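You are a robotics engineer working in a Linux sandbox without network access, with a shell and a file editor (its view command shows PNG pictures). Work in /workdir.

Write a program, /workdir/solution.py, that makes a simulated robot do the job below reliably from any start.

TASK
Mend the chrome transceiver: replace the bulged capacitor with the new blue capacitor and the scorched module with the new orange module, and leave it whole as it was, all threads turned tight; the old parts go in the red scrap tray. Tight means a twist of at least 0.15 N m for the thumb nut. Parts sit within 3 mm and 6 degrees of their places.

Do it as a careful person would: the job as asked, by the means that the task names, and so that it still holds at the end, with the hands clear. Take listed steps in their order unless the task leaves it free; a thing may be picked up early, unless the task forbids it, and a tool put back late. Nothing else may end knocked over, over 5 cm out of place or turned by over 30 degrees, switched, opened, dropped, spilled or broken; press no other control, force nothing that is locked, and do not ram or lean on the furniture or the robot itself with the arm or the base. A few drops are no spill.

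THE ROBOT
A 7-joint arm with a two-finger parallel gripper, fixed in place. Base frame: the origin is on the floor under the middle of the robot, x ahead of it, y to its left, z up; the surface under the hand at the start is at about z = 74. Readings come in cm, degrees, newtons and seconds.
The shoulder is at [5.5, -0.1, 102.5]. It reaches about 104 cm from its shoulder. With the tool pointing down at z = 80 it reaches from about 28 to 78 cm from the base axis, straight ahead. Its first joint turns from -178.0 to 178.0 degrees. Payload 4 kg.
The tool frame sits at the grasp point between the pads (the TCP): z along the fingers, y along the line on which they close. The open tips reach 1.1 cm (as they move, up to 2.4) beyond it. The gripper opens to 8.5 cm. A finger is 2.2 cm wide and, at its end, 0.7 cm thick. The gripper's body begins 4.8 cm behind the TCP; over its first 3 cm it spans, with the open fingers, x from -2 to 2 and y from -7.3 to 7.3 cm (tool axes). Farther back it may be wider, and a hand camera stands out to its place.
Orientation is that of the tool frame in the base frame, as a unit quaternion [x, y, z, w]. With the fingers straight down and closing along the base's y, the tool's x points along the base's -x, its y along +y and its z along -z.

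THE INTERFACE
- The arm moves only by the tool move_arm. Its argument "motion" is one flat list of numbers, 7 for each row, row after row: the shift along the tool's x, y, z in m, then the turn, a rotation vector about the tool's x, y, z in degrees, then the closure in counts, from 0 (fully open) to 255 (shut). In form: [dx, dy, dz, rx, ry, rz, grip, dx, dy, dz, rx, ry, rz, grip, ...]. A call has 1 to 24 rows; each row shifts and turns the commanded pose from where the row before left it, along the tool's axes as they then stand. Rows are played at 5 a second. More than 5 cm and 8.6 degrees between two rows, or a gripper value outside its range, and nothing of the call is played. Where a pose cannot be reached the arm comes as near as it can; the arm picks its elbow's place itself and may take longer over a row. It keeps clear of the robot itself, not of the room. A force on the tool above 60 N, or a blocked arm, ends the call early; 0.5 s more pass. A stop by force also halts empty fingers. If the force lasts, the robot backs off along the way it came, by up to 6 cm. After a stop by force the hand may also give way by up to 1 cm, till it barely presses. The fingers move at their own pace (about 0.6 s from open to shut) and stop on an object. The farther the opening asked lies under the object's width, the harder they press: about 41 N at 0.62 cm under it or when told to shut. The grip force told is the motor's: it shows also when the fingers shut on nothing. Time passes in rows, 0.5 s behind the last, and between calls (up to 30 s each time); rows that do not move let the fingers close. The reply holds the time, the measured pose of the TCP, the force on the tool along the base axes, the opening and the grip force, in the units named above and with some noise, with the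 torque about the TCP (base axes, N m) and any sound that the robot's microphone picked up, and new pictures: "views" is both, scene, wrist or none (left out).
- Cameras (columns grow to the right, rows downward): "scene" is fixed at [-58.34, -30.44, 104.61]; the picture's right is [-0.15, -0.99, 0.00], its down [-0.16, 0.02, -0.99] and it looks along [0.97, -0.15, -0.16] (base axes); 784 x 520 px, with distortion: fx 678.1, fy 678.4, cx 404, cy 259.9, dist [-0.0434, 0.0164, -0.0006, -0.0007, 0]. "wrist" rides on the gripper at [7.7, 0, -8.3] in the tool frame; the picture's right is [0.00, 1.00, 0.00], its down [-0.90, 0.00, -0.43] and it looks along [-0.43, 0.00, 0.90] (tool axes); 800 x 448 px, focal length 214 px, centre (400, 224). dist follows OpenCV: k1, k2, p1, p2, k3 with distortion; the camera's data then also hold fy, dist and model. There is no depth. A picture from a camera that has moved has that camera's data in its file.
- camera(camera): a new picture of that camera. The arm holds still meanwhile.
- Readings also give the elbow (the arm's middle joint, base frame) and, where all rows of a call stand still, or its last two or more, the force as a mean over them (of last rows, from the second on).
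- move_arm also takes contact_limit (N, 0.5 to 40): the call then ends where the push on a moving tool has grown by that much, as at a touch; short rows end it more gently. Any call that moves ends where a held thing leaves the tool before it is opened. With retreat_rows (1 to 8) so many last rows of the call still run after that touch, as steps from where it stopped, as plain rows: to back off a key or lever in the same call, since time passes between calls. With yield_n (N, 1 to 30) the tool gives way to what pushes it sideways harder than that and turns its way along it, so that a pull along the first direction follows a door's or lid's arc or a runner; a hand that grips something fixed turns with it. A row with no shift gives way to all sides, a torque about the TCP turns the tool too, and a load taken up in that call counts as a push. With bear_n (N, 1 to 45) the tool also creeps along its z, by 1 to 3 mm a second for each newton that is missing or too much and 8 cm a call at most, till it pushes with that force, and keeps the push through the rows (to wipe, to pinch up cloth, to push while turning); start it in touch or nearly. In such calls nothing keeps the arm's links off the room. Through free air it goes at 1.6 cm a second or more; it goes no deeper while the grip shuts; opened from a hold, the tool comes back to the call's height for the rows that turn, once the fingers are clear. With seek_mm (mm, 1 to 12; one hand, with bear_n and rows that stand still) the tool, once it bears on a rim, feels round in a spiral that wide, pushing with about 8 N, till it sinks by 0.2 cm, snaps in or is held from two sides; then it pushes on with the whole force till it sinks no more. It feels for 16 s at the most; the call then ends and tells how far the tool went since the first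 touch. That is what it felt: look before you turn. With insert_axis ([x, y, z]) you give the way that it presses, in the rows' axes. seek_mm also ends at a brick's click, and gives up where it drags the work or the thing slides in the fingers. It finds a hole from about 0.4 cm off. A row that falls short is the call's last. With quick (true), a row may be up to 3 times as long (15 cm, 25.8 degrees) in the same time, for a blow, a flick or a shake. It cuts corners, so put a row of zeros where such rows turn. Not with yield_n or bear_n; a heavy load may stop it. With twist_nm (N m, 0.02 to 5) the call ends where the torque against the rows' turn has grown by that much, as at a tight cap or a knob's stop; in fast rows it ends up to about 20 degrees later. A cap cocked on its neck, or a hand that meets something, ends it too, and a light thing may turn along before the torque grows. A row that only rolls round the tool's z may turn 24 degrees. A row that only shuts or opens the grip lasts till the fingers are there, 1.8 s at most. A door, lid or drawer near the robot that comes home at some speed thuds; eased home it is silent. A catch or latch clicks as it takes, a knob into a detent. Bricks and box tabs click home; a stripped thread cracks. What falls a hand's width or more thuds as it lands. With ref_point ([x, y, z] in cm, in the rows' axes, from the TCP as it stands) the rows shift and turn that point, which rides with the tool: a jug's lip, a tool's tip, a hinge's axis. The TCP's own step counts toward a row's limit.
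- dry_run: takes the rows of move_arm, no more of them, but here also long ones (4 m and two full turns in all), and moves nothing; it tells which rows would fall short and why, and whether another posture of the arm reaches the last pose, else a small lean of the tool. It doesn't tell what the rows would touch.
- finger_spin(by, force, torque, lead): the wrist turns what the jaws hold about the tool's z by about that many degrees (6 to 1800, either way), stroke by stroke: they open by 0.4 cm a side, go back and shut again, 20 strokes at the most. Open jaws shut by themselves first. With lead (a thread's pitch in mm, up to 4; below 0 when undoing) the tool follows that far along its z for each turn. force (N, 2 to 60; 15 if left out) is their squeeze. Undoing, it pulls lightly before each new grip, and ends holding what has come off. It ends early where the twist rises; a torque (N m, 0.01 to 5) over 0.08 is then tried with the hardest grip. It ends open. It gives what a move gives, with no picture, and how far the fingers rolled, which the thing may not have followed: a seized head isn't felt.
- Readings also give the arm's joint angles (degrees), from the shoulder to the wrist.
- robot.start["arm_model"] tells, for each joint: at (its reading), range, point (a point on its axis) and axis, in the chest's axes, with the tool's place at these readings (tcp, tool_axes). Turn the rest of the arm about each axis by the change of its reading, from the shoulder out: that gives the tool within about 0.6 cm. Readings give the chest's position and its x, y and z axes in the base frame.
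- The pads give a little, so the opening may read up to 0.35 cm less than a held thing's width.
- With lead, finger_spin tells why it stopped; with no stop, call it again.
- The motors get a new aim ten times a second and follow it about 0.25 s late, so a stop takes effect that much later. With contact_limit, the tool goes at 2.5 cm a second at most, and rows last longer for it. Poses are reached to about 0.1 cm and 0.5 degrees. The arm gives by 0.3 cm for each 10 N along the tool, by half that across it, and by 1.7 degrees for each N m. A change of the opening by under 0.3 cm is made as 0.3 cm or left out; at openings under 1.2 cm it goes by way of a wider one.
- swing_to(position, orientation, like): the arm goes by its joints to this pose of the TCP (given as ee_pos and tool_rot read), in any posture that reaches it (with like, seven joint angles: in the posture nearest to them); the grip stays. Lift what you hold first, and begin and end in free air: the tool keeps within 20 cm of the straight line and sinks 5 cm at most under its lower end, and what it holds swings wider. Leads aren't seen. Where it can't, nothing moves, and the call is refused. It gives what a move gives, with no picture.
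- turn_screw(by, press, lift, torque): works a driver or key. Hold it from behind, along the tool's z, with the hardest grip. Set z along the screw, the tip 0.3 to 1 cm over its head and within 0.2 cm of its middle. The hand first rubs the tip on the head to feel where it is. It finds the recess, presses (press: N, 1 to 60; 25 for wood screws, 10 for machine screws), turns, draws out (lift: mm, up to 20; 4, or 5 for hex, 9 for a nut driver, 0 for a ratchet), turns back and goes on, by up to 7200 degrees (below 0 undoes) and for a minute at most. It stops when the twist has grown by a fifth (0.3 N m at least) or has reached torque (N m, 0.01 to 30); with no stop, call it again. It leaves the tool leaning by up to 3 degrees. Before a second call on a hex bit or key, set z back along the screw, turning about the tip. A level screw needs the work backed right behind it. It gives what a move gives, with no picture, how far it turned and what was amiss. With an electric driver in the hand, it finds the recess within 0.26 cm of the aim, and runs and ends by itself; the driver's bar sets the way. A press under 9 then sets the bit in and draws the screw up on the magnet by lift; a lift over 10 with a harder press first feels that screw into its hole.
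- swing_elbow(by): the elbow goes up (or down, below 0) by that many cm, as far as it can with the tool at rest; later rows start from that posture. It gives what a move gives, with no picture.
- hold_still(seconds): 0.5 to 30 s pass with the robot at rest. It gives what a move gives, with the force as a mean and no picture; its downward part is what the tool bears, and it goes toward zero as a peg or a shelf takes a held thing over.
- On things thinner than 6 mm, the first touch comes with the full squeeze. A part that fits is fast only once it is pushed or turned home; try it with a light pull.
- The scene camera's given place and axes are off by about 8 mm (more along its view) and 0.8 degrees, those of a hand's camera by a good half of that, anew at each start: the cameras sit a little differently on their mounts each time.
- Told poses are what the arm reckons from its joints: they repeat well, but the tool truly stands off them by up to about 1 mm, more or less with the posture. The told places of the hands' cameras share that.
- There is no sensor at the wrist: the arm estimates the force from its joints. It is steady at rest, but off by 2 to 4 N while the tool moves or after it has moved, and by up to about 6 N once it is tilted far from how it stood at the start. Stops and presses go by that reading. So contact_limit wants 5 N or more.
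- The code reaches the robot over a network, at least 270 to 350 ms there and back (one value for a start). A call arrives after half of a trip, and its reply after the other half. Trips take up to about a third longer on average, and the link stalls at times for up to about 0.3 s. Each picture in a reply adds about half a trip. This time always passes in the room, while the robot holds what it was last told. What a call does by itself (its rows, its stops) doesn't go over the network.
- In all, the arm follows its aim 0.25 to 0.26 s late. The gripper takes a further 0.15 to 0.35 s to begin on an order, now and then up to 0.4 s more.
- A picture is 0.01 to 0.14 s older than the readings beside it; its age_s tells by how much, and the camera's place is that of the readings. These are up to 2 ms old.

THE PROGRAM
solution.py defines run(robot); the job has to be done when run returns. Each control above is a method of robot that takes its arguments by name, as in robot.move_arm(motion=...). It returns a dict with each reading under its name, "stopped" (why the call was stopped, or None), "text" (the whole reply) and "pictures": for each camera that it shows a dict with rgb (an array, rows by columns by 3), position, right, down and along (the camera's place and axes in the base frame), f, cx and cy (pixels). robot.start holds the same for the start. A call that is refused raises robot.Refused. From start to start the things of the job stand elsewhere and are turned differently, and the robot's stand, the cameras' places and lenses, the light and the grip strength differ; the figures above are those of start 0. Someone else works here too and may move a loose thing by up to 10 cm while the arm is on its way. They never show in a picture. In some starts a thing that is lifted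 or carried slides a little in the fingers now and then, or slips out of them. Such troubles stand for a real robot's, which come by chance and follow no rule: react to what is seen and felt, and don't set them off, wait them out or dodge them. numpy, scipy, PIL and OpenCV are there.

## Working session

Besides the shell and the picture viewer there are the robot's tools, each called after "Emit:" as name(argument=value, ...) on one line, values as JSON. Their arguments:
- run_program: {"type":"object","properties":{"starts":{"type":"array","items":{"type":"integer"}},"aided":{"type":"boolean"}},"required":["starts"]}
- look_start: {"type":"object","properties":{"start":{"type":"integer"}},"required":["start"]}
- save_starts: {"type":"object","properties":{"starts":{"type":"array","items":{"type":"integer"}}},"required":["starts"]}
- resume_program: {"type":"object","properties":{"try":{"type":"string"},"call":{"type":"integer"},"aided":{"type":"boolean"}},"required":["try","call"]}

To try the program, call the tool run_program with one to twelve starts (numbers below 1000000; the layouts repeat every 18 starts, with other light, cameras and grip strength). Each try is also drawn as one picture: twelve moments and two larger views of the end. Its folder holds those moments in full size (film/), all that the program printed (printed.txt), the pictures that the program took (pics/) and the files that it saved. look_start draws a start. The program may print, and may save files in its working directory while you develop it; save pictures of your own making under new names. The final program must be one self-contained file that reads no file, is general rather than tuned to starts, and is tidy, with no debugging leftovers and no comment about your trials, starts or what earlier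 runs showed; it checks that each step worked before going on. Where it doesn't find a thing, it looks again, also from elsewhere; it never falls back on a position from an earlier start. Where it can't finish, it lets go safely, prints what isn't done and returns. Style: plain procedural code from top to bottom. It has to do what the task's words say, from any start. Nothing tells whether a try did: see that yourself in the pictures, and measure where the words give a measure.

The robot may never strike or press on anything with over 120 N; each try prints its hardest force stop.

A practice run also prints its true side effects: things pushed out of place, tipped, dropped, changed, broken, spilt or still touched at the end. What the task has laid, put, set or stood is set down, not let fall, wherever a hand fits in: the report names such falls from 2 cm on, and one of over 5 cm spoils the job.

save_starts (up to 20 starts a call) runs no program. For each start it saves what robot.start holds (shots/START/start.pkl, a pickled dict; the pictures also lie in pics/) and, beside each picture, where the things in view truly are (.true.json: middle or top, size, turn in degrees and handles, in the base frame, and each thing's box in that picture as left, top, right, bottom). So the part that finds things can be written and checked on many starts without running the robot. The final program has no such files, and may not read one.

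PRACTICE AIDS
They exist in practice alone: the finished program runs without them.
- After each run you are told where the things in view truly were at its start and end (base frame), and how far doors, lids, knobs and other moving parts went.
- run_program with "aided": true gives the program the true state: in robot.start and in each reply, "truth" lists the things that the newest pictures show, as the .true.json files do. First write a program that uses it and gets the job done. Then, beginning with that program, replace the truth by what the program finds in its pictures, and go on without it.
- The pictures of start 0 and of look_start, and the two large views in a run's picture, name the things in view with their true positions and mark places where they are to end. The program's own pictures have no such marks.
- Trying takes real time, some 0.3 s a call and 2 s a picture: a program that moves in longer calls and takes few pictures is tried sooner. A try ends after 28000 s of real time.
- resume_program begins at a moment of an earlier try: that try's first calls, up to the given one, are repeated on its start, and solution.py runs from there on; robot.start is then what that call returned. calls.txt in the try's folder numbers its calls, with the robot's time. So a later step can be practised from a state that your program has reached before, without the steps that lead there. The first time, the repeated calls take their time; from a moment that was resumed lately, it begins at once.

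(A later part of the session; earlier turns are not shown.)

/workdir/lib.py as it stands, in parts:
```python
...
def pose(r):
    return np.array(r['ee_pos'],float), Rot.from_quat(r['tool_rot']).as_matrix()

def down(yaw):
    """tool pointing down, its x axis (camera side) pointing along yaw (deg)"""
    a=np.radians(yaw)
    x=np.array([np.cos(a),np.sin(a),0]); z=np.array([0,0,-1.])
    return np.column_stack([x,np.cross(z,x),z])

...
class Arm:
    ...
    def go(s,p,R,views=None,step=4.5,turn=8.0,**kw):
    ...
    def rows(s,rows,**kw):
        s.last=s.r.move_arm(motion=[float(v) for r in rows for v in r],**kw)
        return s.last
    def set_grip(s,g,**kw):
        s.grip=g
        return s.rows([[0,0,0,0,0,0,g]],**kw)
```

Emit:
run_program(starts=[0], aided=true)

```text
start 0: the program ran to its end; ended at 33 s after 20 calls; force stops 0; side effects: none; picture: runs/002_start0/film.png
truly, at the start (base frame, cm): chrome cover middle [35.9, -43.0, 81.0], turned -135.0 degrees; blue capacitor middle [13.0, -44.6, 74.9], turned 133.0 degrees; orange module middle [26.3, -52.7, 75.2], turned 77.0 degrees; thumb nut middle [42.1, -36.8, 81.4], turned -135.0 degrees; thumb nut middle [29.7, -49.2, 81.4], turned -135.0 degrees; red scrap tray top [18.7, -59.4, 74.4], turned 58.0 degrees; red scrap tray middle [18.7, -59.4, 75.1], turned 58.0 degrees; transceiver chassis middle [35.5, -42.5, 77.7], turned -135.0 degrees; short bubble sheet middle [6.9, -68.4, 74.2], its own corners [[3.4, -55.0, 74.2], [-6.5, -64.9, 74.2], [10.4, -81.9, 74.2], [20.3, -72.0, 74.2]], 100% lying open
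truly, at the end (base frame, cm): chrome cover middle [35.9, -43.0, 81.0], turned -135.0 degrees; blue capacitor middle [13.0, -44.6, 74.9], turned 133.0 degrees; orange module middle [26.3, -52.7, 75.2], turned 77.0 degrees; thumb nut middle [42.1, -36.8, 81.4], turned -135.0 degrees; red scrap tray top [18.7, -59.4, 74.4], turned 58.0 degrees; red scrap tray middle [18.7, -59.4, 75.1], turned 58.0 degrees; transceiver chassis middle [35.5, -42.5, 77.7], turned -135.0 degrees; short bubble sheet middle [6.9, -68.4, 74.2], its own corners [[3.4, -55.0, 74.2], [-6.5, -64.9, 74.2], [10.4, -81.9, 74.2], [20.3, -72.0, 74.2]], 100% lying open
74.2]], 'top_z': 74.2, 'own_corners': [[3.4, -55.0, 74.2], [-6.5, -64.9, 74.2], [10.4, -81.9, 74.2], [20.3, -72.0, 74.2]], 'lies_open': 1.0}]
go [ 33.07 -40.17 100.  ] -> [ 33.15 -40.14 100.  ] ang err 0.33 F [-1.7, 0.1, 0.8] w 8.51 None [-33.8, 28.5, 35.8, 82.0, -16.8, 75.2, -154.4]
time_s: 2.2
ee_pos: [33.15, -40.14, 100.0]
tool_rot: [0.383, 0.924, 0.002, -0.002]
contact_force: [-1.7, 0.1, 0.8]
wrist_torque: [0.02, -0.09, 0.06]
width: 8.51
grasp_force: 0.0
joint angles: [-33.8, 28.5, 35.8, 82.0, -16.8, 75.2, -154.4]
elbow: [22.58, -11.9, 139.3]
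joints allow a turn about the tool's z of: [60.0, -360.0]
chest position: [0.0, 0.0, 102.47]
chest axes: [[1.0, 0.0001, 0.0], [-0.0001, 1.0, 0.0], [0.0, 0.0, 1.0]]
go [ 45.64 -47.08 100.  ] -> [ 45.69 -47.06 100.06] ang err 0.24 F [0.4, -0.5, 0.8] w 8.51 None [-32.1, 35.4, 34.1, 72.0, -24.9, 64.0, -158.1]
go [ 45.64 -47.08  94.  ] -> [ 45.49 -47.15  94.02] ang err 0.15 F [1.3, -0.6, 1.0] w 8.51 None [-32.6, 38.3, 32.6, 78.6, -27.6, 55.3, -154.9]
go [ 52.71 -40.01 100.  ] -> [ 52.74 -39.9  100.01] ang err 0.21 F [-0.4, 1.4, 0.1] w 8.51 None [-21.2, 35.3, 34.4, 72.4, -22.2, 63.0, -169.5]
go [ 52.71 -40.01  94.  ] -> [ 52.63 -40.07  93.91] ang err 0.17 F [-0.2, 1.0, 1.0] w 8.51 None [-21.7, 38.3, 32.9, 78.9, -24.9, 54.2, -166.6]
go [ 59.78 -32.94 100.  ] -> [ 59.71 -32.97 100.01] ang err 0.21 F [0.6, 1.4, 0.5] w 8.51 None [-7.2, 40.4, 45.9, 67.7, -29.2, 67.9, -175.3]
go [ 59.78 -32.94  94.  ] -> [ 59.94 -32.84  94.04] ang err 0.08 F [0.0, 0.5, 1.7] w 8.51 None [-5.1, 44.3, 48.0, 74.1, -34.7, 60.6, -171.2]
go [ 33.07 -40.17 100.  ] -> [ 33.03 -40.2   99.94] ang err 0.49 F [0.5, -0.3, -0.3] w 8.51 None [-25.7, 31.6, 51.4, 82.9, -25.4, 77.4, -146.5]
go [ 35.9 -43.   88. ] -> [ 35.86 -43.05  87.96] ang err 0.52 F [1.3, 0.1, -0.6] w 8.51 None [-29.0, 44.0, 46.5, 85.5, -33.3, 65.2, -143.3]
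go [ 38.73 -45.83  88.  ] -> [ 38.75 -45.83  87.97] ang err 0.16 F [1.0, -0.2, 1.7] w 8.51 None [-31.3, 48.1, 45.6, 76.3, -34.5, 69.5, -145.9]
go [ 23.47 -49.87  90.  ] -> [ 23.39 -49.82  90.1 ] ang err 0.48 F [0.6, 0.8, 0.5] w 8.51 None [-45.0, 42.5, 46.7, 83.5, -32.5, 67.7, -128.4]
go [ 13.  -44.6  90. ] -> [ 12.93 -44.49  90.  ] ang err 0.47 F [1.5, 2.9, -0.1] w 8.51 None [-49.3, 34.5, 49.3, 99.4, -29.5, 60.3, -116.5]
go [ 13.  -44.6  80. ] -> [ 12.99 -44.65  80.04] ang err 0.51 F [0.8, 0.5, 0.1] w 8.51 None [-54.6, 43.4, 41.1, 104.7, -37.7, 47.1, -110.1]
50 6.8 24.9
100 5.19 26.3
150 3.52 27.8
200 1.8 29.0
230 0.84 30.4
255 0.0 31.7
```

```bash
cd /workdir; ls runs/002_start0 runs/002_start0/*/; cat runs/002_start0/calls.txt | cut -c1-200; head -c 600 runs/002_start0/printed.txt
```

```text
runs/002_start0:
calls.txt
film
film.png
pics
printed.txt
solution.py

runs/002_start0/film/:
00_0s.png
01_2s.png
02_2s.png
03_9s.png
04_15s.png
05_22s.png
06_22s.png
07_23s.png
08_29s.png
09_33s.png
10_33s.png
11_33s.png

runs/002_start0/pics/:
000_scene.json
000_scene.png
000_wrist.json
000_wrist.png
001_scene.json
001_scene.png
001_wrist.json
001_wrist.png
002_wrist.json
002_wrist.png
003_wrist.json
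003_wrist.png
004_wrist.json
004_wrist.png
005_wrist.json
005_wrist.png
007_wrist.json
007_wrist.png
008_wrist.json
008_wrist.png
011_wrist.json
011_wrist.png
012_wrist.json
012_wrist.png
013_wrist.json
013_wrist.png
016_scene.json
016_scene.png
016_wrist.json
016_wrist.png
024_scene.json
024_scene.png
024_wrist.json
024_wrist.png
1 2.2 s move_arm
2 4.1 s move_arm
3 5.5 s move_arm
4 7.1 s move_arm
5 8.5 s move_arm
6 10.9 s move_arm
7 13.0 s move_arm
8 15.4 s move_arm
9 17.1 s move_arm
10 18.3 s move_arm
11 20.1 s move_arm
12 21.7 s move_arm
13 23.1 s move_arm
14 24.9 s move_arm
15 26.3 s move_arm
16 27.8 s move_arm
17 29.0 s move_arm
18 30.4 s move_arm
19 31.7 s move_arm
20 32.7 s move_arm
dict_keys(['stopped', 'text', 'time_s', 'ee_pos', 'tool_rot', 'contact_force', 'wrist_torque', 'width', 'grasp_force', 'joint angles', 'elbow', 'chest position', 'chest axes', 'truth', 'pictures', 'arm_model'])
[{'name': 'chrome cover', 'centre': [35.9, -43.0, 81.0], 'size': [21.5, 16.4, 4.4], 'yaw': -135.0, 'tilt': 0, 'foot_top_z': [78.8, 83.2]}, {'name': 'blue capacitor', 'centre': [13.0, -44.6, 74.9], 'size': [1.8, 1.8, 2.4], 'yaw': 133.0, 'tilt': 90, 'foot_top_z': [74.0, 75.8]}, {'name': 'orange module', 'centre': [26.3, -52.7, 75.2], 'size': [3.0, 2.0, 2.4], 'yaw': 77.0, 'tilt': 0, 'foot_
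```

```bash
cd /workdir; cat > mont.py <<'EOF'
import sys,cv2,numpy as np
# mont.py out cols scale [crop=x0,y0,x1,y1] files...
out,cols,sc=sys.argv[1],int(sys.argv[2]),float(sys.argv[3]); fs=sys.argv[4:]
crop=None
if fs[0].startswith('crop='): crop=[int(x) for x in fs[0][5:].split(',')]; fs=fs[1:]
ims=[]
for f in fs:
    a=cv2.imread(f)
    if crop: a=a[crop[1]:crop[3],crop[0]:crop[2]]
    a=cv2.resize(a,None,fx=sc,fy=sc,interpolation=cv2.INTER_CUBIC if sc>1 else cv2.INTER_AREA)
    p=f.split('/'); cv2.putText(a,(p[1] if len(p)>2 else '')+' '+p[-1][:-4],(4,14),0,0.45,(0,255,255),1)
    ims.append(a)
h=max(a.shape[0] for a in ims);w=max(a.shape[1] for a in ims)
ims=[np.pad(a,((0,h-a.shape[0]),(0,w-a.shape[1]),(0,0))) for a in ims]
while len(ims)%cols: ims.append(np.zeros_like(ims[0]))
cv2.imwrite(out,np.vstack([np.hstack(ims[i:i+cols]) for i in range(0,len(ims),cols)]))
EOF
P=runs/002_start0/pics; python3 mont.py v/a.png 2 1 $P/00{2,3,4,5,7,8}_wrist.png; python3 mont.py v/b.png 2 1 $P/0{01,11,12,13,16,24}_wrist.png
```

```text
(no output)
```

View /workdir/v/a.png

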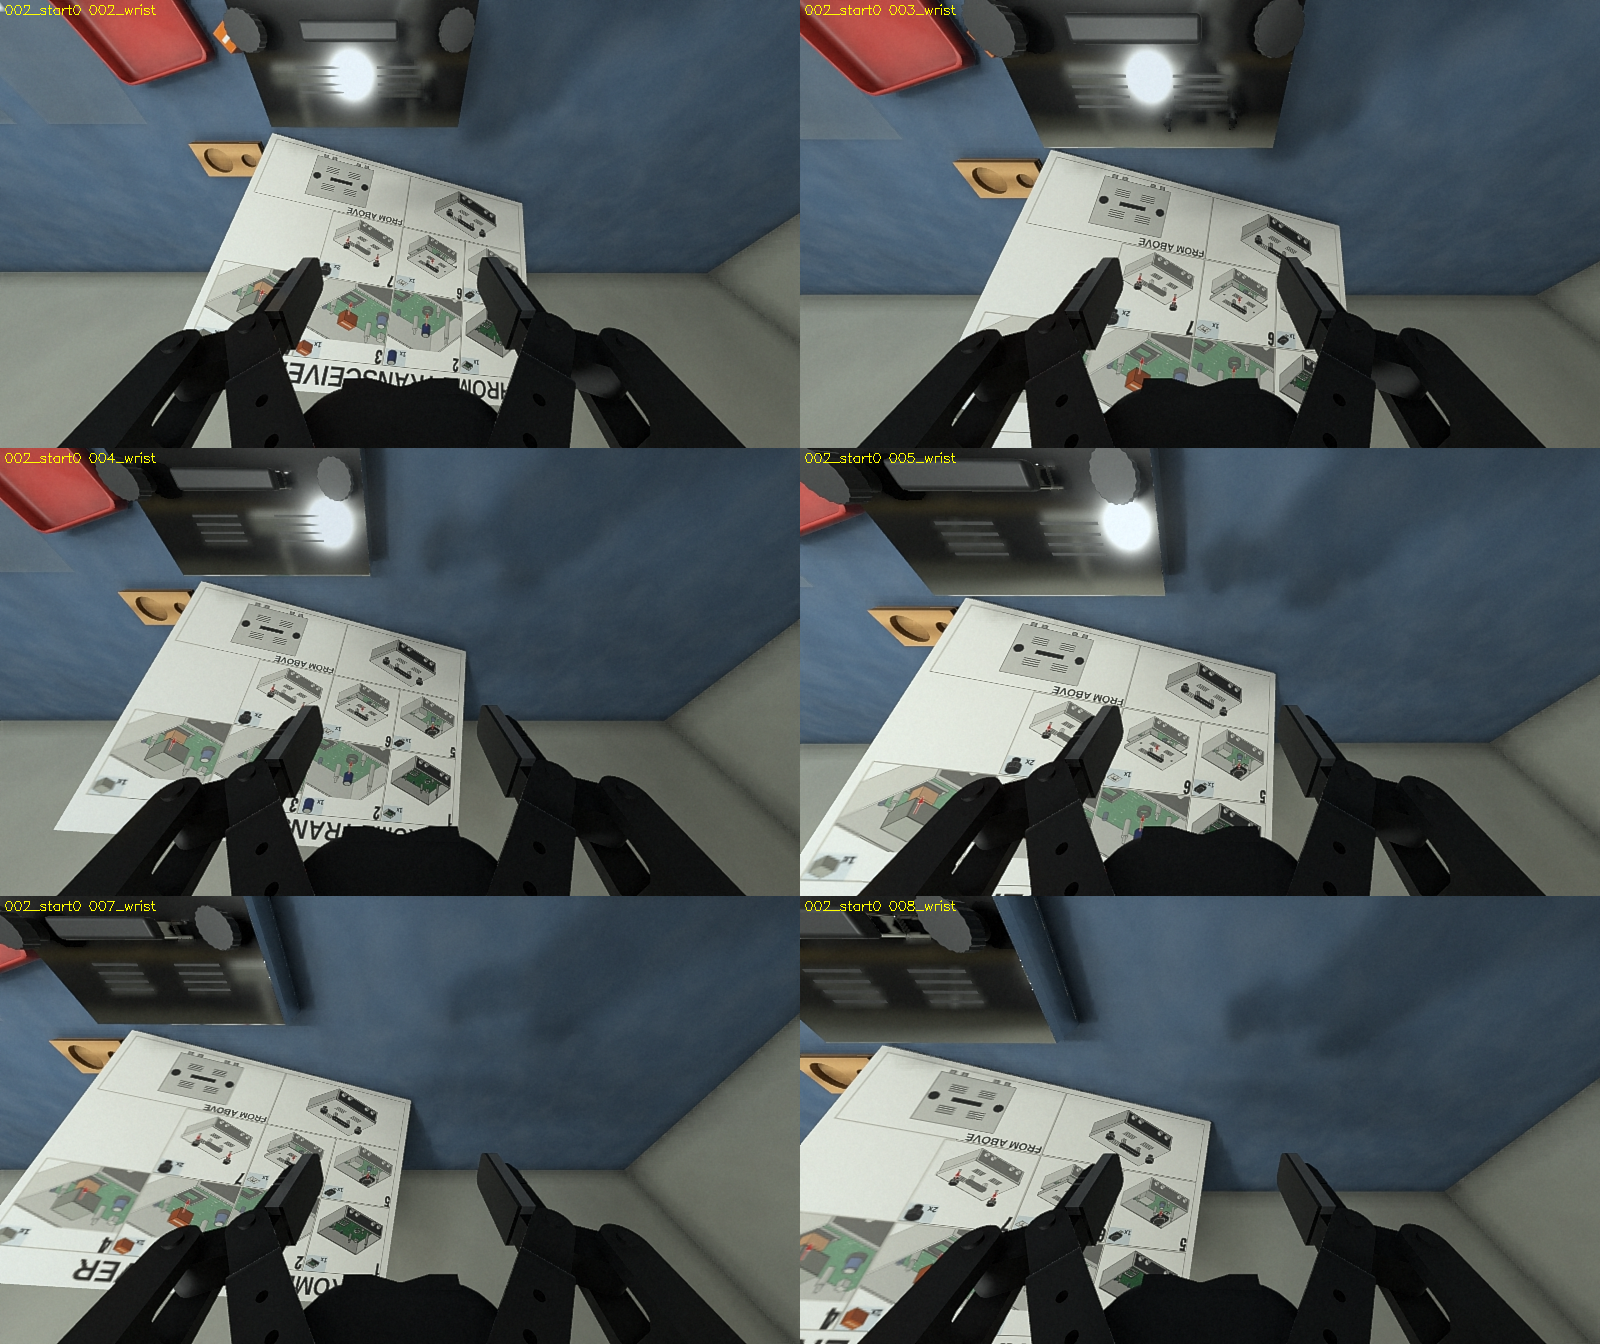

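View /workdir/v/b.png

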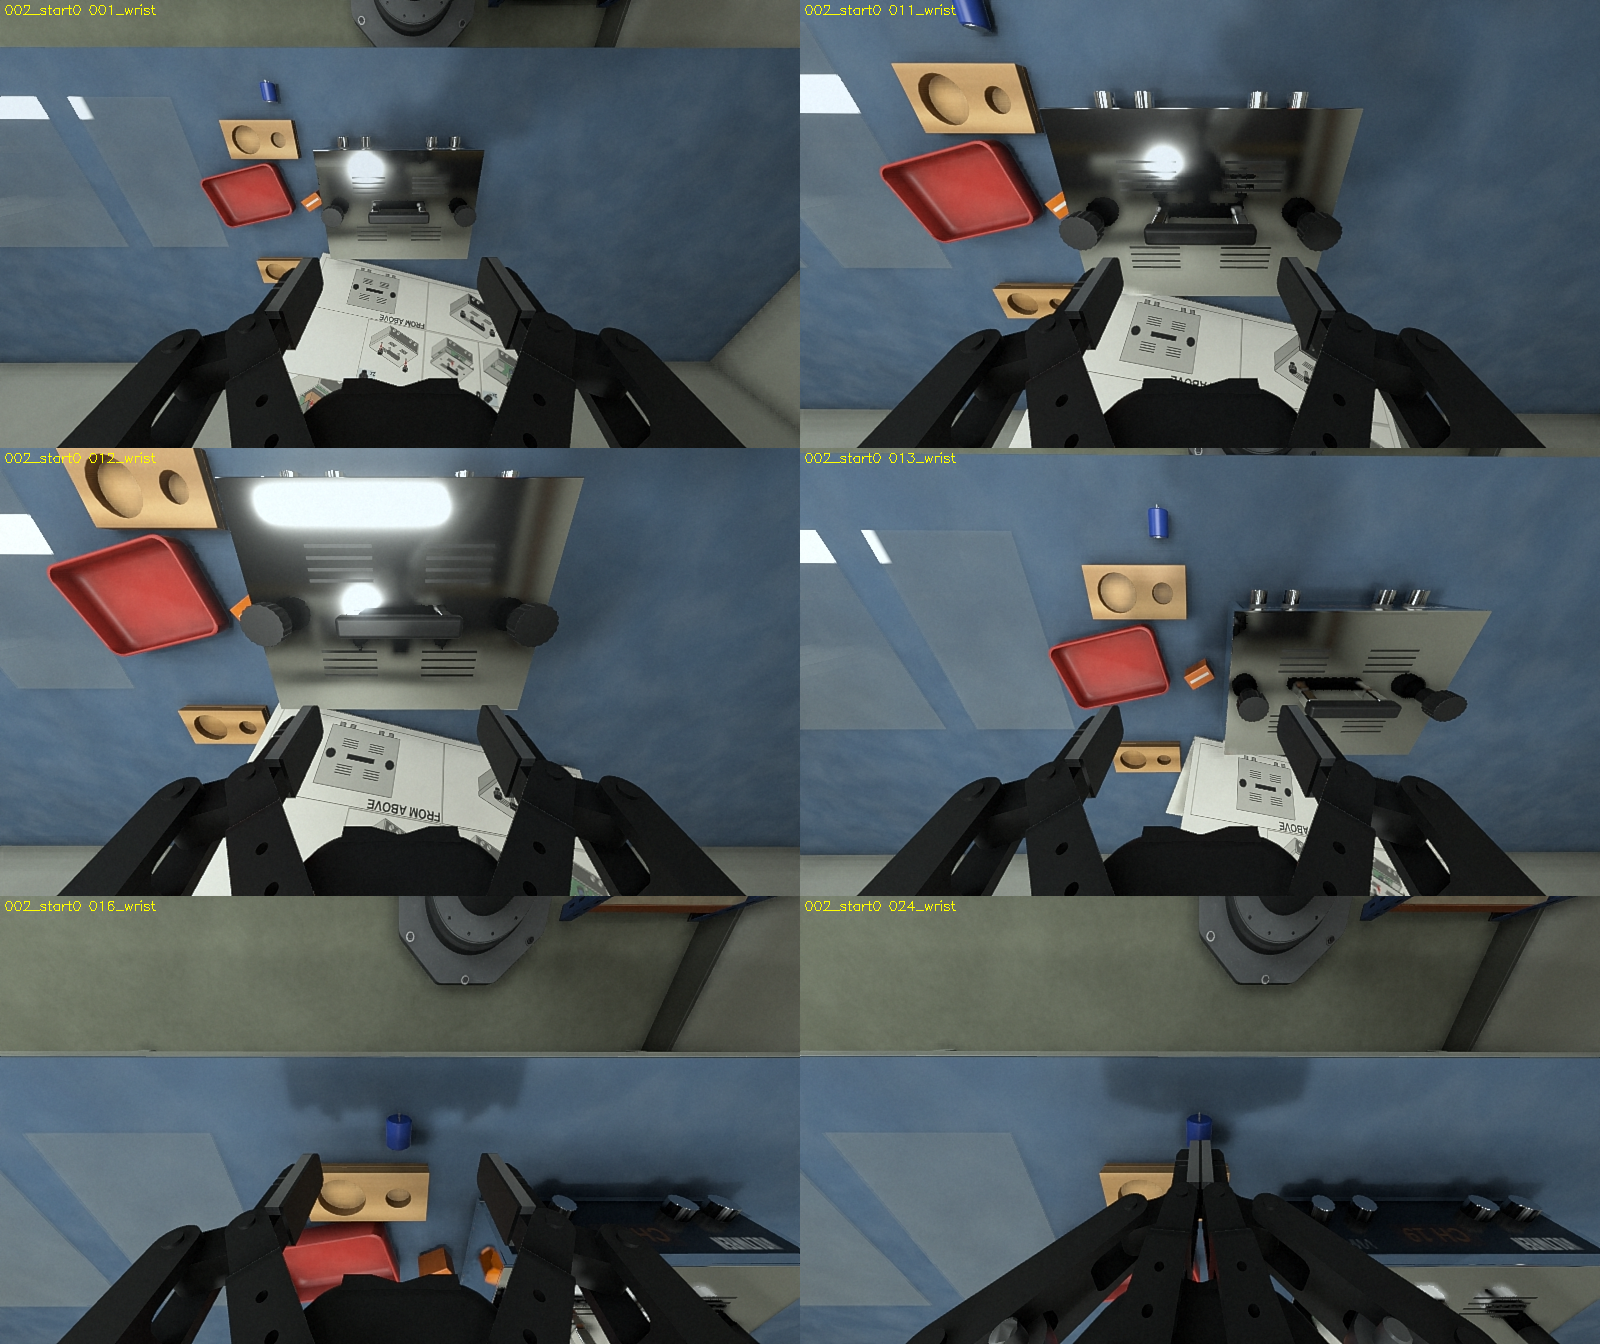

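```bash
cd /workdir; python3 -c "
import cv2,numpy as np
P='runs/002_start0/pics/'
def c(f,b):
    a=cv2.imread(P+f+'_wrist.png')[b[1]:b[3],b[0]:b[2]]
    return cv2.resize(a[::-1,::-1],(780,600),interpolation=cv2.INTER_CUBIC)
cv2.imwrite('v/a.png',np.vstack([np.hstack([c('005',(310,250,479,380)),c('004',(300,240,482,380))]),np.hstack([c('005',(0,290,195,440)),c('007',(110,230,305,380))])]))
"
```

```text
(no output)
```

View /workdir/v/a.png

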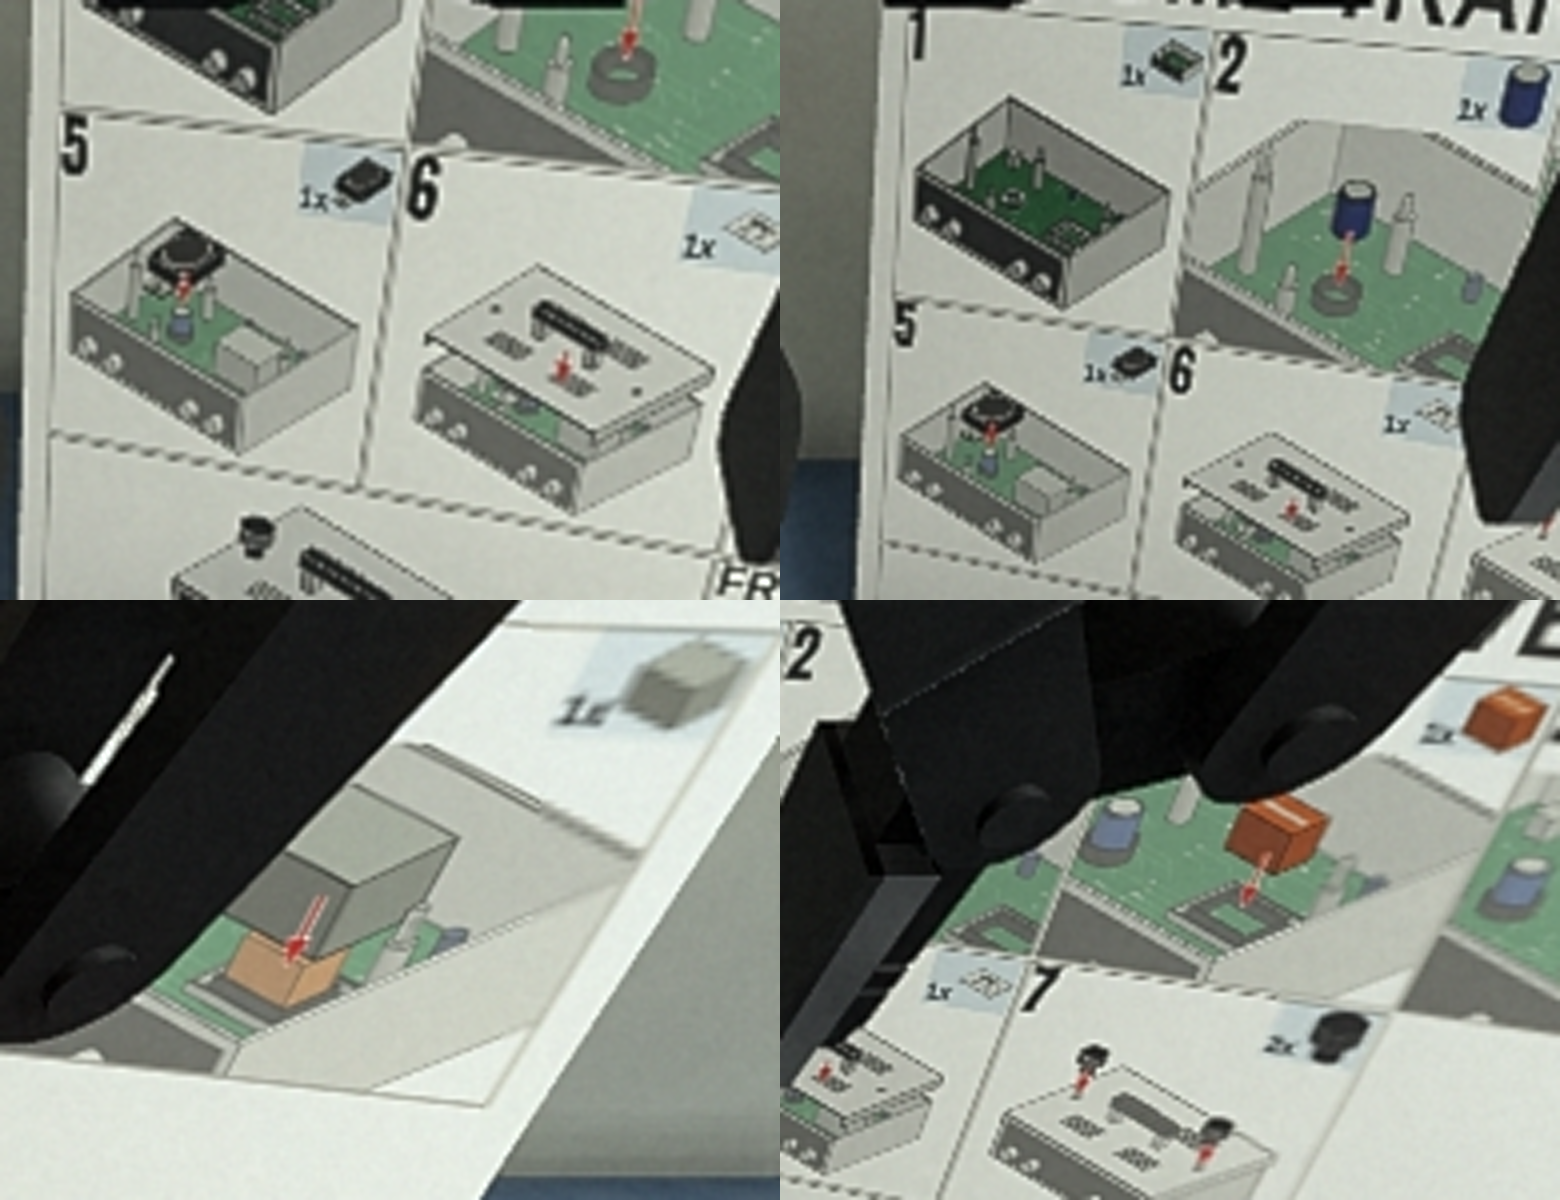

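```bash
cd /workdir; cat > solution.py <<'EOF'
import sys; sys.path.insert(0,'/workdir')
exec(open('/workdir/lib.py').read())
def run(robot):
    a=Arm(robot)
    c=np.array([35.9,-43.0,0]); 
    ey=np.array([1,-1,0])/2**.5   # away from robot
    ex=np.array([-1,-1,0])/2**.5
    def P(x,y,z): return c+x*ex+y*ey+[0,0,z]
    R=down(135)
    a.grip=120
    a.go(P(8.8,0,90),R)
    for i in range(2):
        r=a.rows([[0,0,0,0,0,0,a.grip]]); print(r['ee_pos'],r['tool_rot'])
    for i in range(3): a.go(P(8.8,0,90),R)
    for sx,park in ((1,(-16,-9)),(-1,(-16,-4))):
        a.go(P(8.8*sx,0,88),R)
        a.go(P(8.8*sx,0,83.6),R)
        a.go(P(8.8*sx,0,83.6),R,views='wrist')
        for k in range(4):
            r=robot.finger_spin(by=-1800,force=20,torque=1.0,lead=-1.0); a.last=r
            print(r['text'])
            if r['width']<2.9 and r['grasp_force']>3: break
        a.grip=255
        a.set_grip(255,views='wrist')
        p,Rn=pose(a.last)
        a.go(p+[0,0,5],Rn,views='wrist')
        a.go(P(*park,90),R)
        a.go(P(*park,79),R)
        a.go(P(*park,76),R,contact_limit=6,views='wrist')
        a.set_grip(120)
        a.go(P(*park,90),R,views='wrist')
    print(a.last['truth'])
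EOF
```

```text
(no output)
```

Emit:
run_program(starts=[0], aided=true)

```text
start 0: the program ran to its end; ended at 432 s after 32 calls; force stops 0; side effects: none; picture: runs/003_start0/film.png
truly, at the start (base frame, cm): chrome cover middle [35.9, -43.0, 81.0], turned -135.0 degrees; blue capacitor middle [13.0, -44.6, 74.9], turned 133.0 degrees; orange module middle [26.3, -52.7, 75.2], turned 77.0 degrees; thumb nut middle [42.1, -36.8, 81.4], turned -135.0 degrees; thumb nut middle [29.7, -49.2, 81.4], turned -135.0 degrees; red scrap tray top [18.7, -59.4, 74.4], turned 58.0 degrees; red scrap tray middle [18.7, -59.4, 75.1], turned 58.0 degrees; transceiver chassis middle [35.5, -42.5, 77.7], turned -135.0 degrees; short bubble sheet middle [6.9, -68.4, 74.2], its own corners [[3.4, -55.0, 74.2], [-6.5, -64.9, 74.2], [10.4, -81.9, 74.2], [20.3, -72.0, 74.2]], 100% lying open
truly, at the end (base frame, cm): chrome cover middle [35.8, -43.1, 81.0], turned -135.0 degrees; blue capacitor middle [13.0, -44.6, 74.9], turned 133.0 degrees; orange module middle [26.3, -52.7, 75.2], turned 77.0 degrees; thumb nut middle [44.5, -28.8, 75.2], turned -135.0 degrees; thumb nut middle [40.9, -25.3, 75.2], turned -135.0 degrees; red scrap tray top [18.7, -59.4, 74.4], turned 58.0 degrees; transceiver chassis middle [35.4, -42.5, 77.7], turned -135.0 degrees; transceiver leaflet middle [56.5, -59.1, 87.3], turned -152.0 degrees; red scrap tray middle [18.7, -59.4, 75.1], turned 58.0 degrees
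: 421.1
ee_pos: [42.05, -36.87, 84.6]
tool_rot: [0.229, 0.973, -0.005, -0.002]
contact_force: [0.3, 1.0, 0.4]
wrist_torque: [-0.12, 0.17, -0.02]
width: 2.73
grasp_force: 41.1
joint angles: [-71.5, 49.0, -47.1, 87.5, 39.9, 61.2, 167.9]
elbow: [15.29, -30.1, 130.41]
chest position: [0.0, 0.0, 102.47]
chest axes: [[1.0, 0.0, 0.0], [0.0, 1.0, 0.0], [0.0, 0.0, 1.0]]
fingers rolled: -720.0
strokes: 5
stopped: it has come off its thread and is still held
go [ 42.05 -36.87  89.6 ] -> [ 42.01 -36.91  89.68] ang err 0.11 F [-0.2, 3.4, 0.0] w 2.73 None [-72.5, 45.3, -49.6, 84.0, 36.6, 67.5, 170.6]
go [ 44.39 -28.86  90.  ] -> [ 44.36 -28.8   89.99] ang err 0.18 F [0.9, 2.5, 1.0] w 2.73 None [-64.5, 39.6, -45.9, 91.4, 31.3, 62.5, 145.4]
go [ 44.39 -28.86  79.  ] -> [ 44.5  -28.78  78.99] ang err 0.25 F [0.5, -0.5, 0.6] w 2.73 None [-60.6, 48.7, -38.9, 97.5, 39.1, 48.2, 139.3]
go [ 44.39 -28.86  76.  ] -> [ 44.36 -28.86  77.36] ang err 0.25 F [0.1, 2.0, 1.6] w 2.73 stopped in row 1: the force on the tool changed by as much as was asked; the commanded pose now lies on the row's line, as far along as the tool got [-60.2, 50.2, -37.7, 98.0, 40.4, 46.3, 138.5]
go [ 44.39 -28.86  90.  ] -> [ 44.33 -28.91  90.02] ang err 0.45 F [1.0, 1.3, 1.2] w 4.55 None [-64.7, 39.4, -45.6, 91.5, 30.9, 62.1, 145.4]
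[{'name': 'chrome cover', 'centre': [35.8, -43.1, 81.0], 'size': [21.5, 16.4, 4.4], 'yaw': -135.0, 'tilt': 0, 'foot_top_z': [78.8, 83.2]}, {'name': 'blue capacitor', 'centre': [13.0, -44.6, 74.9], 'size': [1.8, 1.8, 2.4], 'yaw': 133.0, 'tilt': 90, 'foot_top_z': [74.0, 75.8]}, {'name': 'orange module', 'centre': [26.3, -52.7, 75.2], 'size': [3.0, 2.0, 2.4], 'yaw': 77.0, 'tilt': 0, 'foot_top_z': [74.0, 76.4]}, {'name': 'thumb nut', 'centre': [44.5, -28.8, 75.2], 'size': [2.7, 2.7, 2.5], 'yaw': -135.0, 'tilt': 0, 'foot_top_z': [74.0, 76.5]}, {'name': 'thumb nut', 'centre': [40.9, -25.3, 75.2], 'size': [2.7, 2.7, 2.5], 'yaw': -135.0, 'tilt': 0, 'foot_top_z': [74.0, 76.5]}, {'name': 'red scrap tray', 'top': [18.7, -59.4, 74.4], 'size': [11.4, 7.9], 'yaw': 58.0}, {'name': 'transceiver chassis', 'centre': [35.4, -42.5, 77.7], 'size': [21.0, 17.7, 7.4], 'yaw': -135.0, 'tilt': 0, 'foot_top_z': [74.0, 81.4]}, {'name': 'transceiver leaflet', 'centre': [56.5, -59.1, 87.3], 'size': [42.0, 19.3, 26.5], 'yaw': -152.0, 'tilt': 0, 'foot_top_z': [74.0, 100.5]}, {'name': 'red scrap tray', 'centre': [18.7, -59.4, 75.1], 'size': [12.0, 8.5, 2.2], 'yaw': 58.0, 'tilt': 0, 'foot_top_z': [74.0, 76.2]}]
```

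```bash
cd /workdir; grep -v -E "^(chest|elbow|\[\{)" runs/003_start0/printed.txt | cut -c1-220 | head -70; cat runs/003_start0/calls.txt | tr '\n' ';'; ls runs/003_start0/pics/*.png
```

```text
go [ 29.68 -49.22  90.  ] -> [ 29.57 -49.28  90.05] ang err 0.24 F [-0.3, 0.9, 1.1] w 4.51 None [-59.4, 39.2, 9.2, 77.7, -6.5, 63.7, -155.7]
[29.69, -49.18, 89.93] [0.384, 0.923, 0.001, 0.0]
[29.68, -49.19, 89.93] [0.384, 0.923, 0.001, -0.001]
go [ 29.68 -49.22  90.  ] -> [ 29.67 -49.29  90.05] ang err 0.37 F [-0.4, 2.5, 3.0] w 4.51 None [-59.4, 39.2, 9.1, 77.6, -6.4, 63.8, -155.3]
go [ 29.68 -49.22  90.  ] -> [ 29.69 -49.15  90.02] ang err 0.46 F [0.3, -0.4, 2.2] w 4.51 None [-58.9, 38.9, 9.4, 78.4, -6.3, 63.0, -156.0]
go [ 29.68 -49.22  90.  ] -> [ 29.7  -49.27  90.02] ang err 0.21 F [-0.5, -0.4, 1.0] w 4.51 None [-59.2, 39.3, 9.3, 77.6, -6.6, 63.8, -155.8]
go [ 29.68 -49.22  88.  ] -> [ 29.69 -49.22  87.99] ang err 0.21 F [0.0, -0.7, 1.8] w 4.51 None [-59.1, 40.5, 9.4, 79.4, -7.0, 60.8, -155.4]
go [ 29.68 -49.22  83.6 ] -> [ 29.64 -49.26  83.57] ang err 0.35 F [0.5, 1.1, 0.3] w 4.51 None [-60.1, 43.7, 7.8, 82.2, -6.7, 54.5, -155.1]
go [ 29.68 -49.22  83.6 ] -> [ 29.68 -49.15  83.61] ang err 0.21 F [1.7, 2.5, 1.2] w 4.51 None [-59.9, 43.6, 8.0, 82.5, -6.8, 54.3, -155.5]
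time_s: 76.2
ee_pos: [29.59, -49.2, 83.78]
tool_rot: [0.741, 0.672, -0.002, -0.004]
contact_force: [-0.2, 1.0, 1.6]
mean force: [-0.07, 1.09, 1.6]
wrist_torque: [-0.19, 0.14, -0.08]
width: 3.96
grasp_force: 0.2
joint angles: [-84.6, 50.1, -38.3, 80.5, 33.2, 61.3, 124.5]
fingers rolled: -850.0
strokes: 5
time_s: 147.5
ee_pos: [29.64, -49.27, 84.0]
tool_rot: [0.388, 0.922, -0.005, 0.003]
contact_force: [-0.2, 0.8, -0.2]
mean force: [0.14, 0.94, -0.41]
wrist_torque: [0.0, 0.01, 0.15]
width: 4.07
grasp_force: 0.0
joint angles: [-86.5, 50.6, -41.9, 81.4, 36.4, 61.3, 172.2]
fingers rolled: -770.0
strokes: 5
time_s: 199.0
ee_pos: [29.57, -49.27, 84.67]
tool_rot: [0.386, 0.923, -0.001, 0.005]
contact_force: [0.9, 2.5, 0.1]
wrist_torque: [-0.44, 0.24, 0.05]
width: 2.73
grasp_force: 41.3
joint angles: [-88.7, 51.7, -46.4, 80.8, 39.1, 63.6, 170.7]
fingers rolled: -540.0
strokes: 4
stopped: it has come off its thread and is still held
go [ 29.57 -49.27  89.68] -> [ 29.62 -49.16  89.73] ang err 0.00 F [0.3, 0.4, -0.9] w 2.73 None [-89.2, 48.1, -48.4, 77.5, 36.2, 69.6, 173.0]
go [ 40.85 -25.32  90.  ] -> [ 40.76 -25.38  89.99] ang err 0.16 F [-0.6, 0.7, -0.2] w 2.73 None [-69.6, 35.9, -51.4, 101.2, 32.5, 58.9, 141.0]
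go [ 40.85 -25.32  79.  ] -> [ 40.93 -25.24  78.98] ang err 0.18 F [-0.2, 0.6, 2.1] w 2.73 None [-62.9, 45.5, -41.6, 107.6, 43.2, 43.9, 132.0]
go [ 40.85 -25.32  76.  ] -> [ 40.8  -25.39  77.24] ang err 0.12 F [1.0, 1.2, 1.5] w 2.73 stopped in row 1: the force on the tool changed by as much as was asked; the commanded pose now lies on the row's line, as far alo
go [ 40.85 -25.32  90.  ] -> [ 40.78 -25.46  90.07] ang err 0.26 F [0.4, -0.7, 0.0] w 4.55 None [-69.6, 36.0, -51.2, 100.7, 31.9, 59.2, 141.7]
go [ 42.12 -36.78  88.  ] -> [ 42.17 -36.86  87.88] ang err 0.67 F [-0.3, 1.5, 0.8] w 4.55 None [-71.6, 46.6, -47.3, 84.2, 35.4, 65.5, 153.2]
go [ 42.12 -36.78  83.6 ] -> [ 42.16 -36.81  83.69] ang err 0.57 F [0.0, -1.2, 1.7] w 4.55 None [-70.5, 48.9, -44.7, 88.3, 38.7, 58.7, 150.2]
go [ 42.12 -36.78  83.6 ] -> [ 42.12 -36.69  83.56] ang err 0.34 F [0.5, -0.3, 1.0] w 4.55 None [-70.4, 49.3, -44.7, 87.7, 38.4, 59.5, 150.5]
time_s: 284.4
ee_pos: [42.02, -36.82, 83.77]
tool_rot: [0.221, 0.975, 0.002, 0.002]
contact_force: [0.4, -0.1, 0.5]
mean force: [0.04, 0.45, 0.66]
wrist_torque: [0.01, 0.23, 0.03]
width: 4.07
grasp_force: 0.0
joint angles: [-71.4, 49.2, -45.5, 88.0, 38.5, 59.2, 170.2]
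fingers rolled: -740.0
strokes: 5
time_s: 353.5
ee_pos: [42.03, -36.78, 83.94]
tool_rot: [0.226, 0.974, 0.002, -0.004]
contact_force: [-0.7, 1.5, 1.2]
mean force: [-1.0, 1.22, 0.96]
wrist_torque: [-0.35, 0.0, 0.21]
width: 4.07
grasp_force: 0.1
joint angles: [-71.3, 49.7, -46.6, 87.2, 39.4, 60.9, 168.9]
1 2.7 s move_arm;2 4.5 s move_arm;3 5.5 s move_arm;4 6.5 s move_arm;5 7.5 s move_arm;6 8.6 s move_arm;7 9.6 s move_arm;8 10.6 s move_arm;9 11.6 s move_arm;10 76.2 s finger_spin;11 147.5 s finger_spin;12 199.0 s finger_spin;13 200.0 s move_arm;14 201.4 s move_arm;15 203.6 s move_arm;16 205.0 s move_arm;17 207.0 s move_arm;18 208.6 s move_arm;19 210.0 s move_arm;20 211.6 s move_arm;21 212.7 s move_arm;22 213.7 s move_arm;23 284.4 s finger_spin;24 353.5 s finger_spin;25 421.1 s finger_spin;26 422.1 s move_arm;27 423.5 s move_arm;28 425.1 s move_arm;29 426.5 s move_arm;30 428.4 s move_arm;31 430.0 s move_arm;32 431.4 s move_arm;runs/003_start0/pics/000_scene.png
runs/003_start0/pics/000_wrist.png
runs/003_start0/pics/011_wrist.png
runs/003_start0/pics/018_wrist.png
runs/003_start0/pics/019_wrist.png
runs/003_start0/pics/022_wrist.png
runs/003_start0/pics/024_wrist.png
runs/003_start0/pics/028_wrist.png
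runs/003_start0/pics/035_wrist.png
runs/003_start0/pics/036_wrist.png
runs/003_start0/pics/039_wrist.png
runs/003_start0/pics/041_wrist.png
```

```bash
cd /workdir; P=runs/003_start0/pics; python3 mont.py v/a.png 2 2 crop=200,100,600,400 $P/0{11,18,19,22}_wrist.png
cat > solution.py <<'EOF'
import sys; sys.path.insert(0,'/workdir')
exec(open('/workdir/lib.py').read())
def run(robot):
    a=Arm(robot)
    c=np.array([35.85,-43.05,0]); 
    ey=np.array([1,-1,0])/2**.5   # away from robot
    ex=np.array([-1,-1,0])/2**.5
    def P(x,y,z): return c+x*ex+y*ey+[0,0,z]
    R=down(135); R2=down(45+180)
    a.grip=120
    a.go(P(-8.8,0,88),R,views='wrist')
    a.go(P(0,0,90),R,views='wrist')
    R2=down(45)
    a.go(P(0,0,90),R2,views='wrist')
    a.go(P(0,0,83.9),R2,views='wrist')
    r=a.set_grip(255,views='wrist'); print(r['text'])
    a.go(P(0,0,86),R2,step=0.5)
    r=a.go(P(0,0,96),R2,views='both'); r=robot.hold_still(seconds=1);print(r['text'])
    a.go(P(-27,8,96),R2,views='both')
    a.go(P(-27,8,81),R2)
    a.go(P(-27,8,76),R2,contact_limit=6,views='both')
    a.set_grip(120)
    a.go(P(-27,8,92),R2,views='wrist')
    a.go(P(0,0,95),R,views='both')
    print(a.last['truth'])
    a.go(P(0,4,86),R,views='wrist')
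    a.go(P(-4,4,84),R,views='wrist')
    a.go(P(4,4,84),R,views='wrist')
    print(a.last['truth'])
EOF
```

```text
(no output)
```

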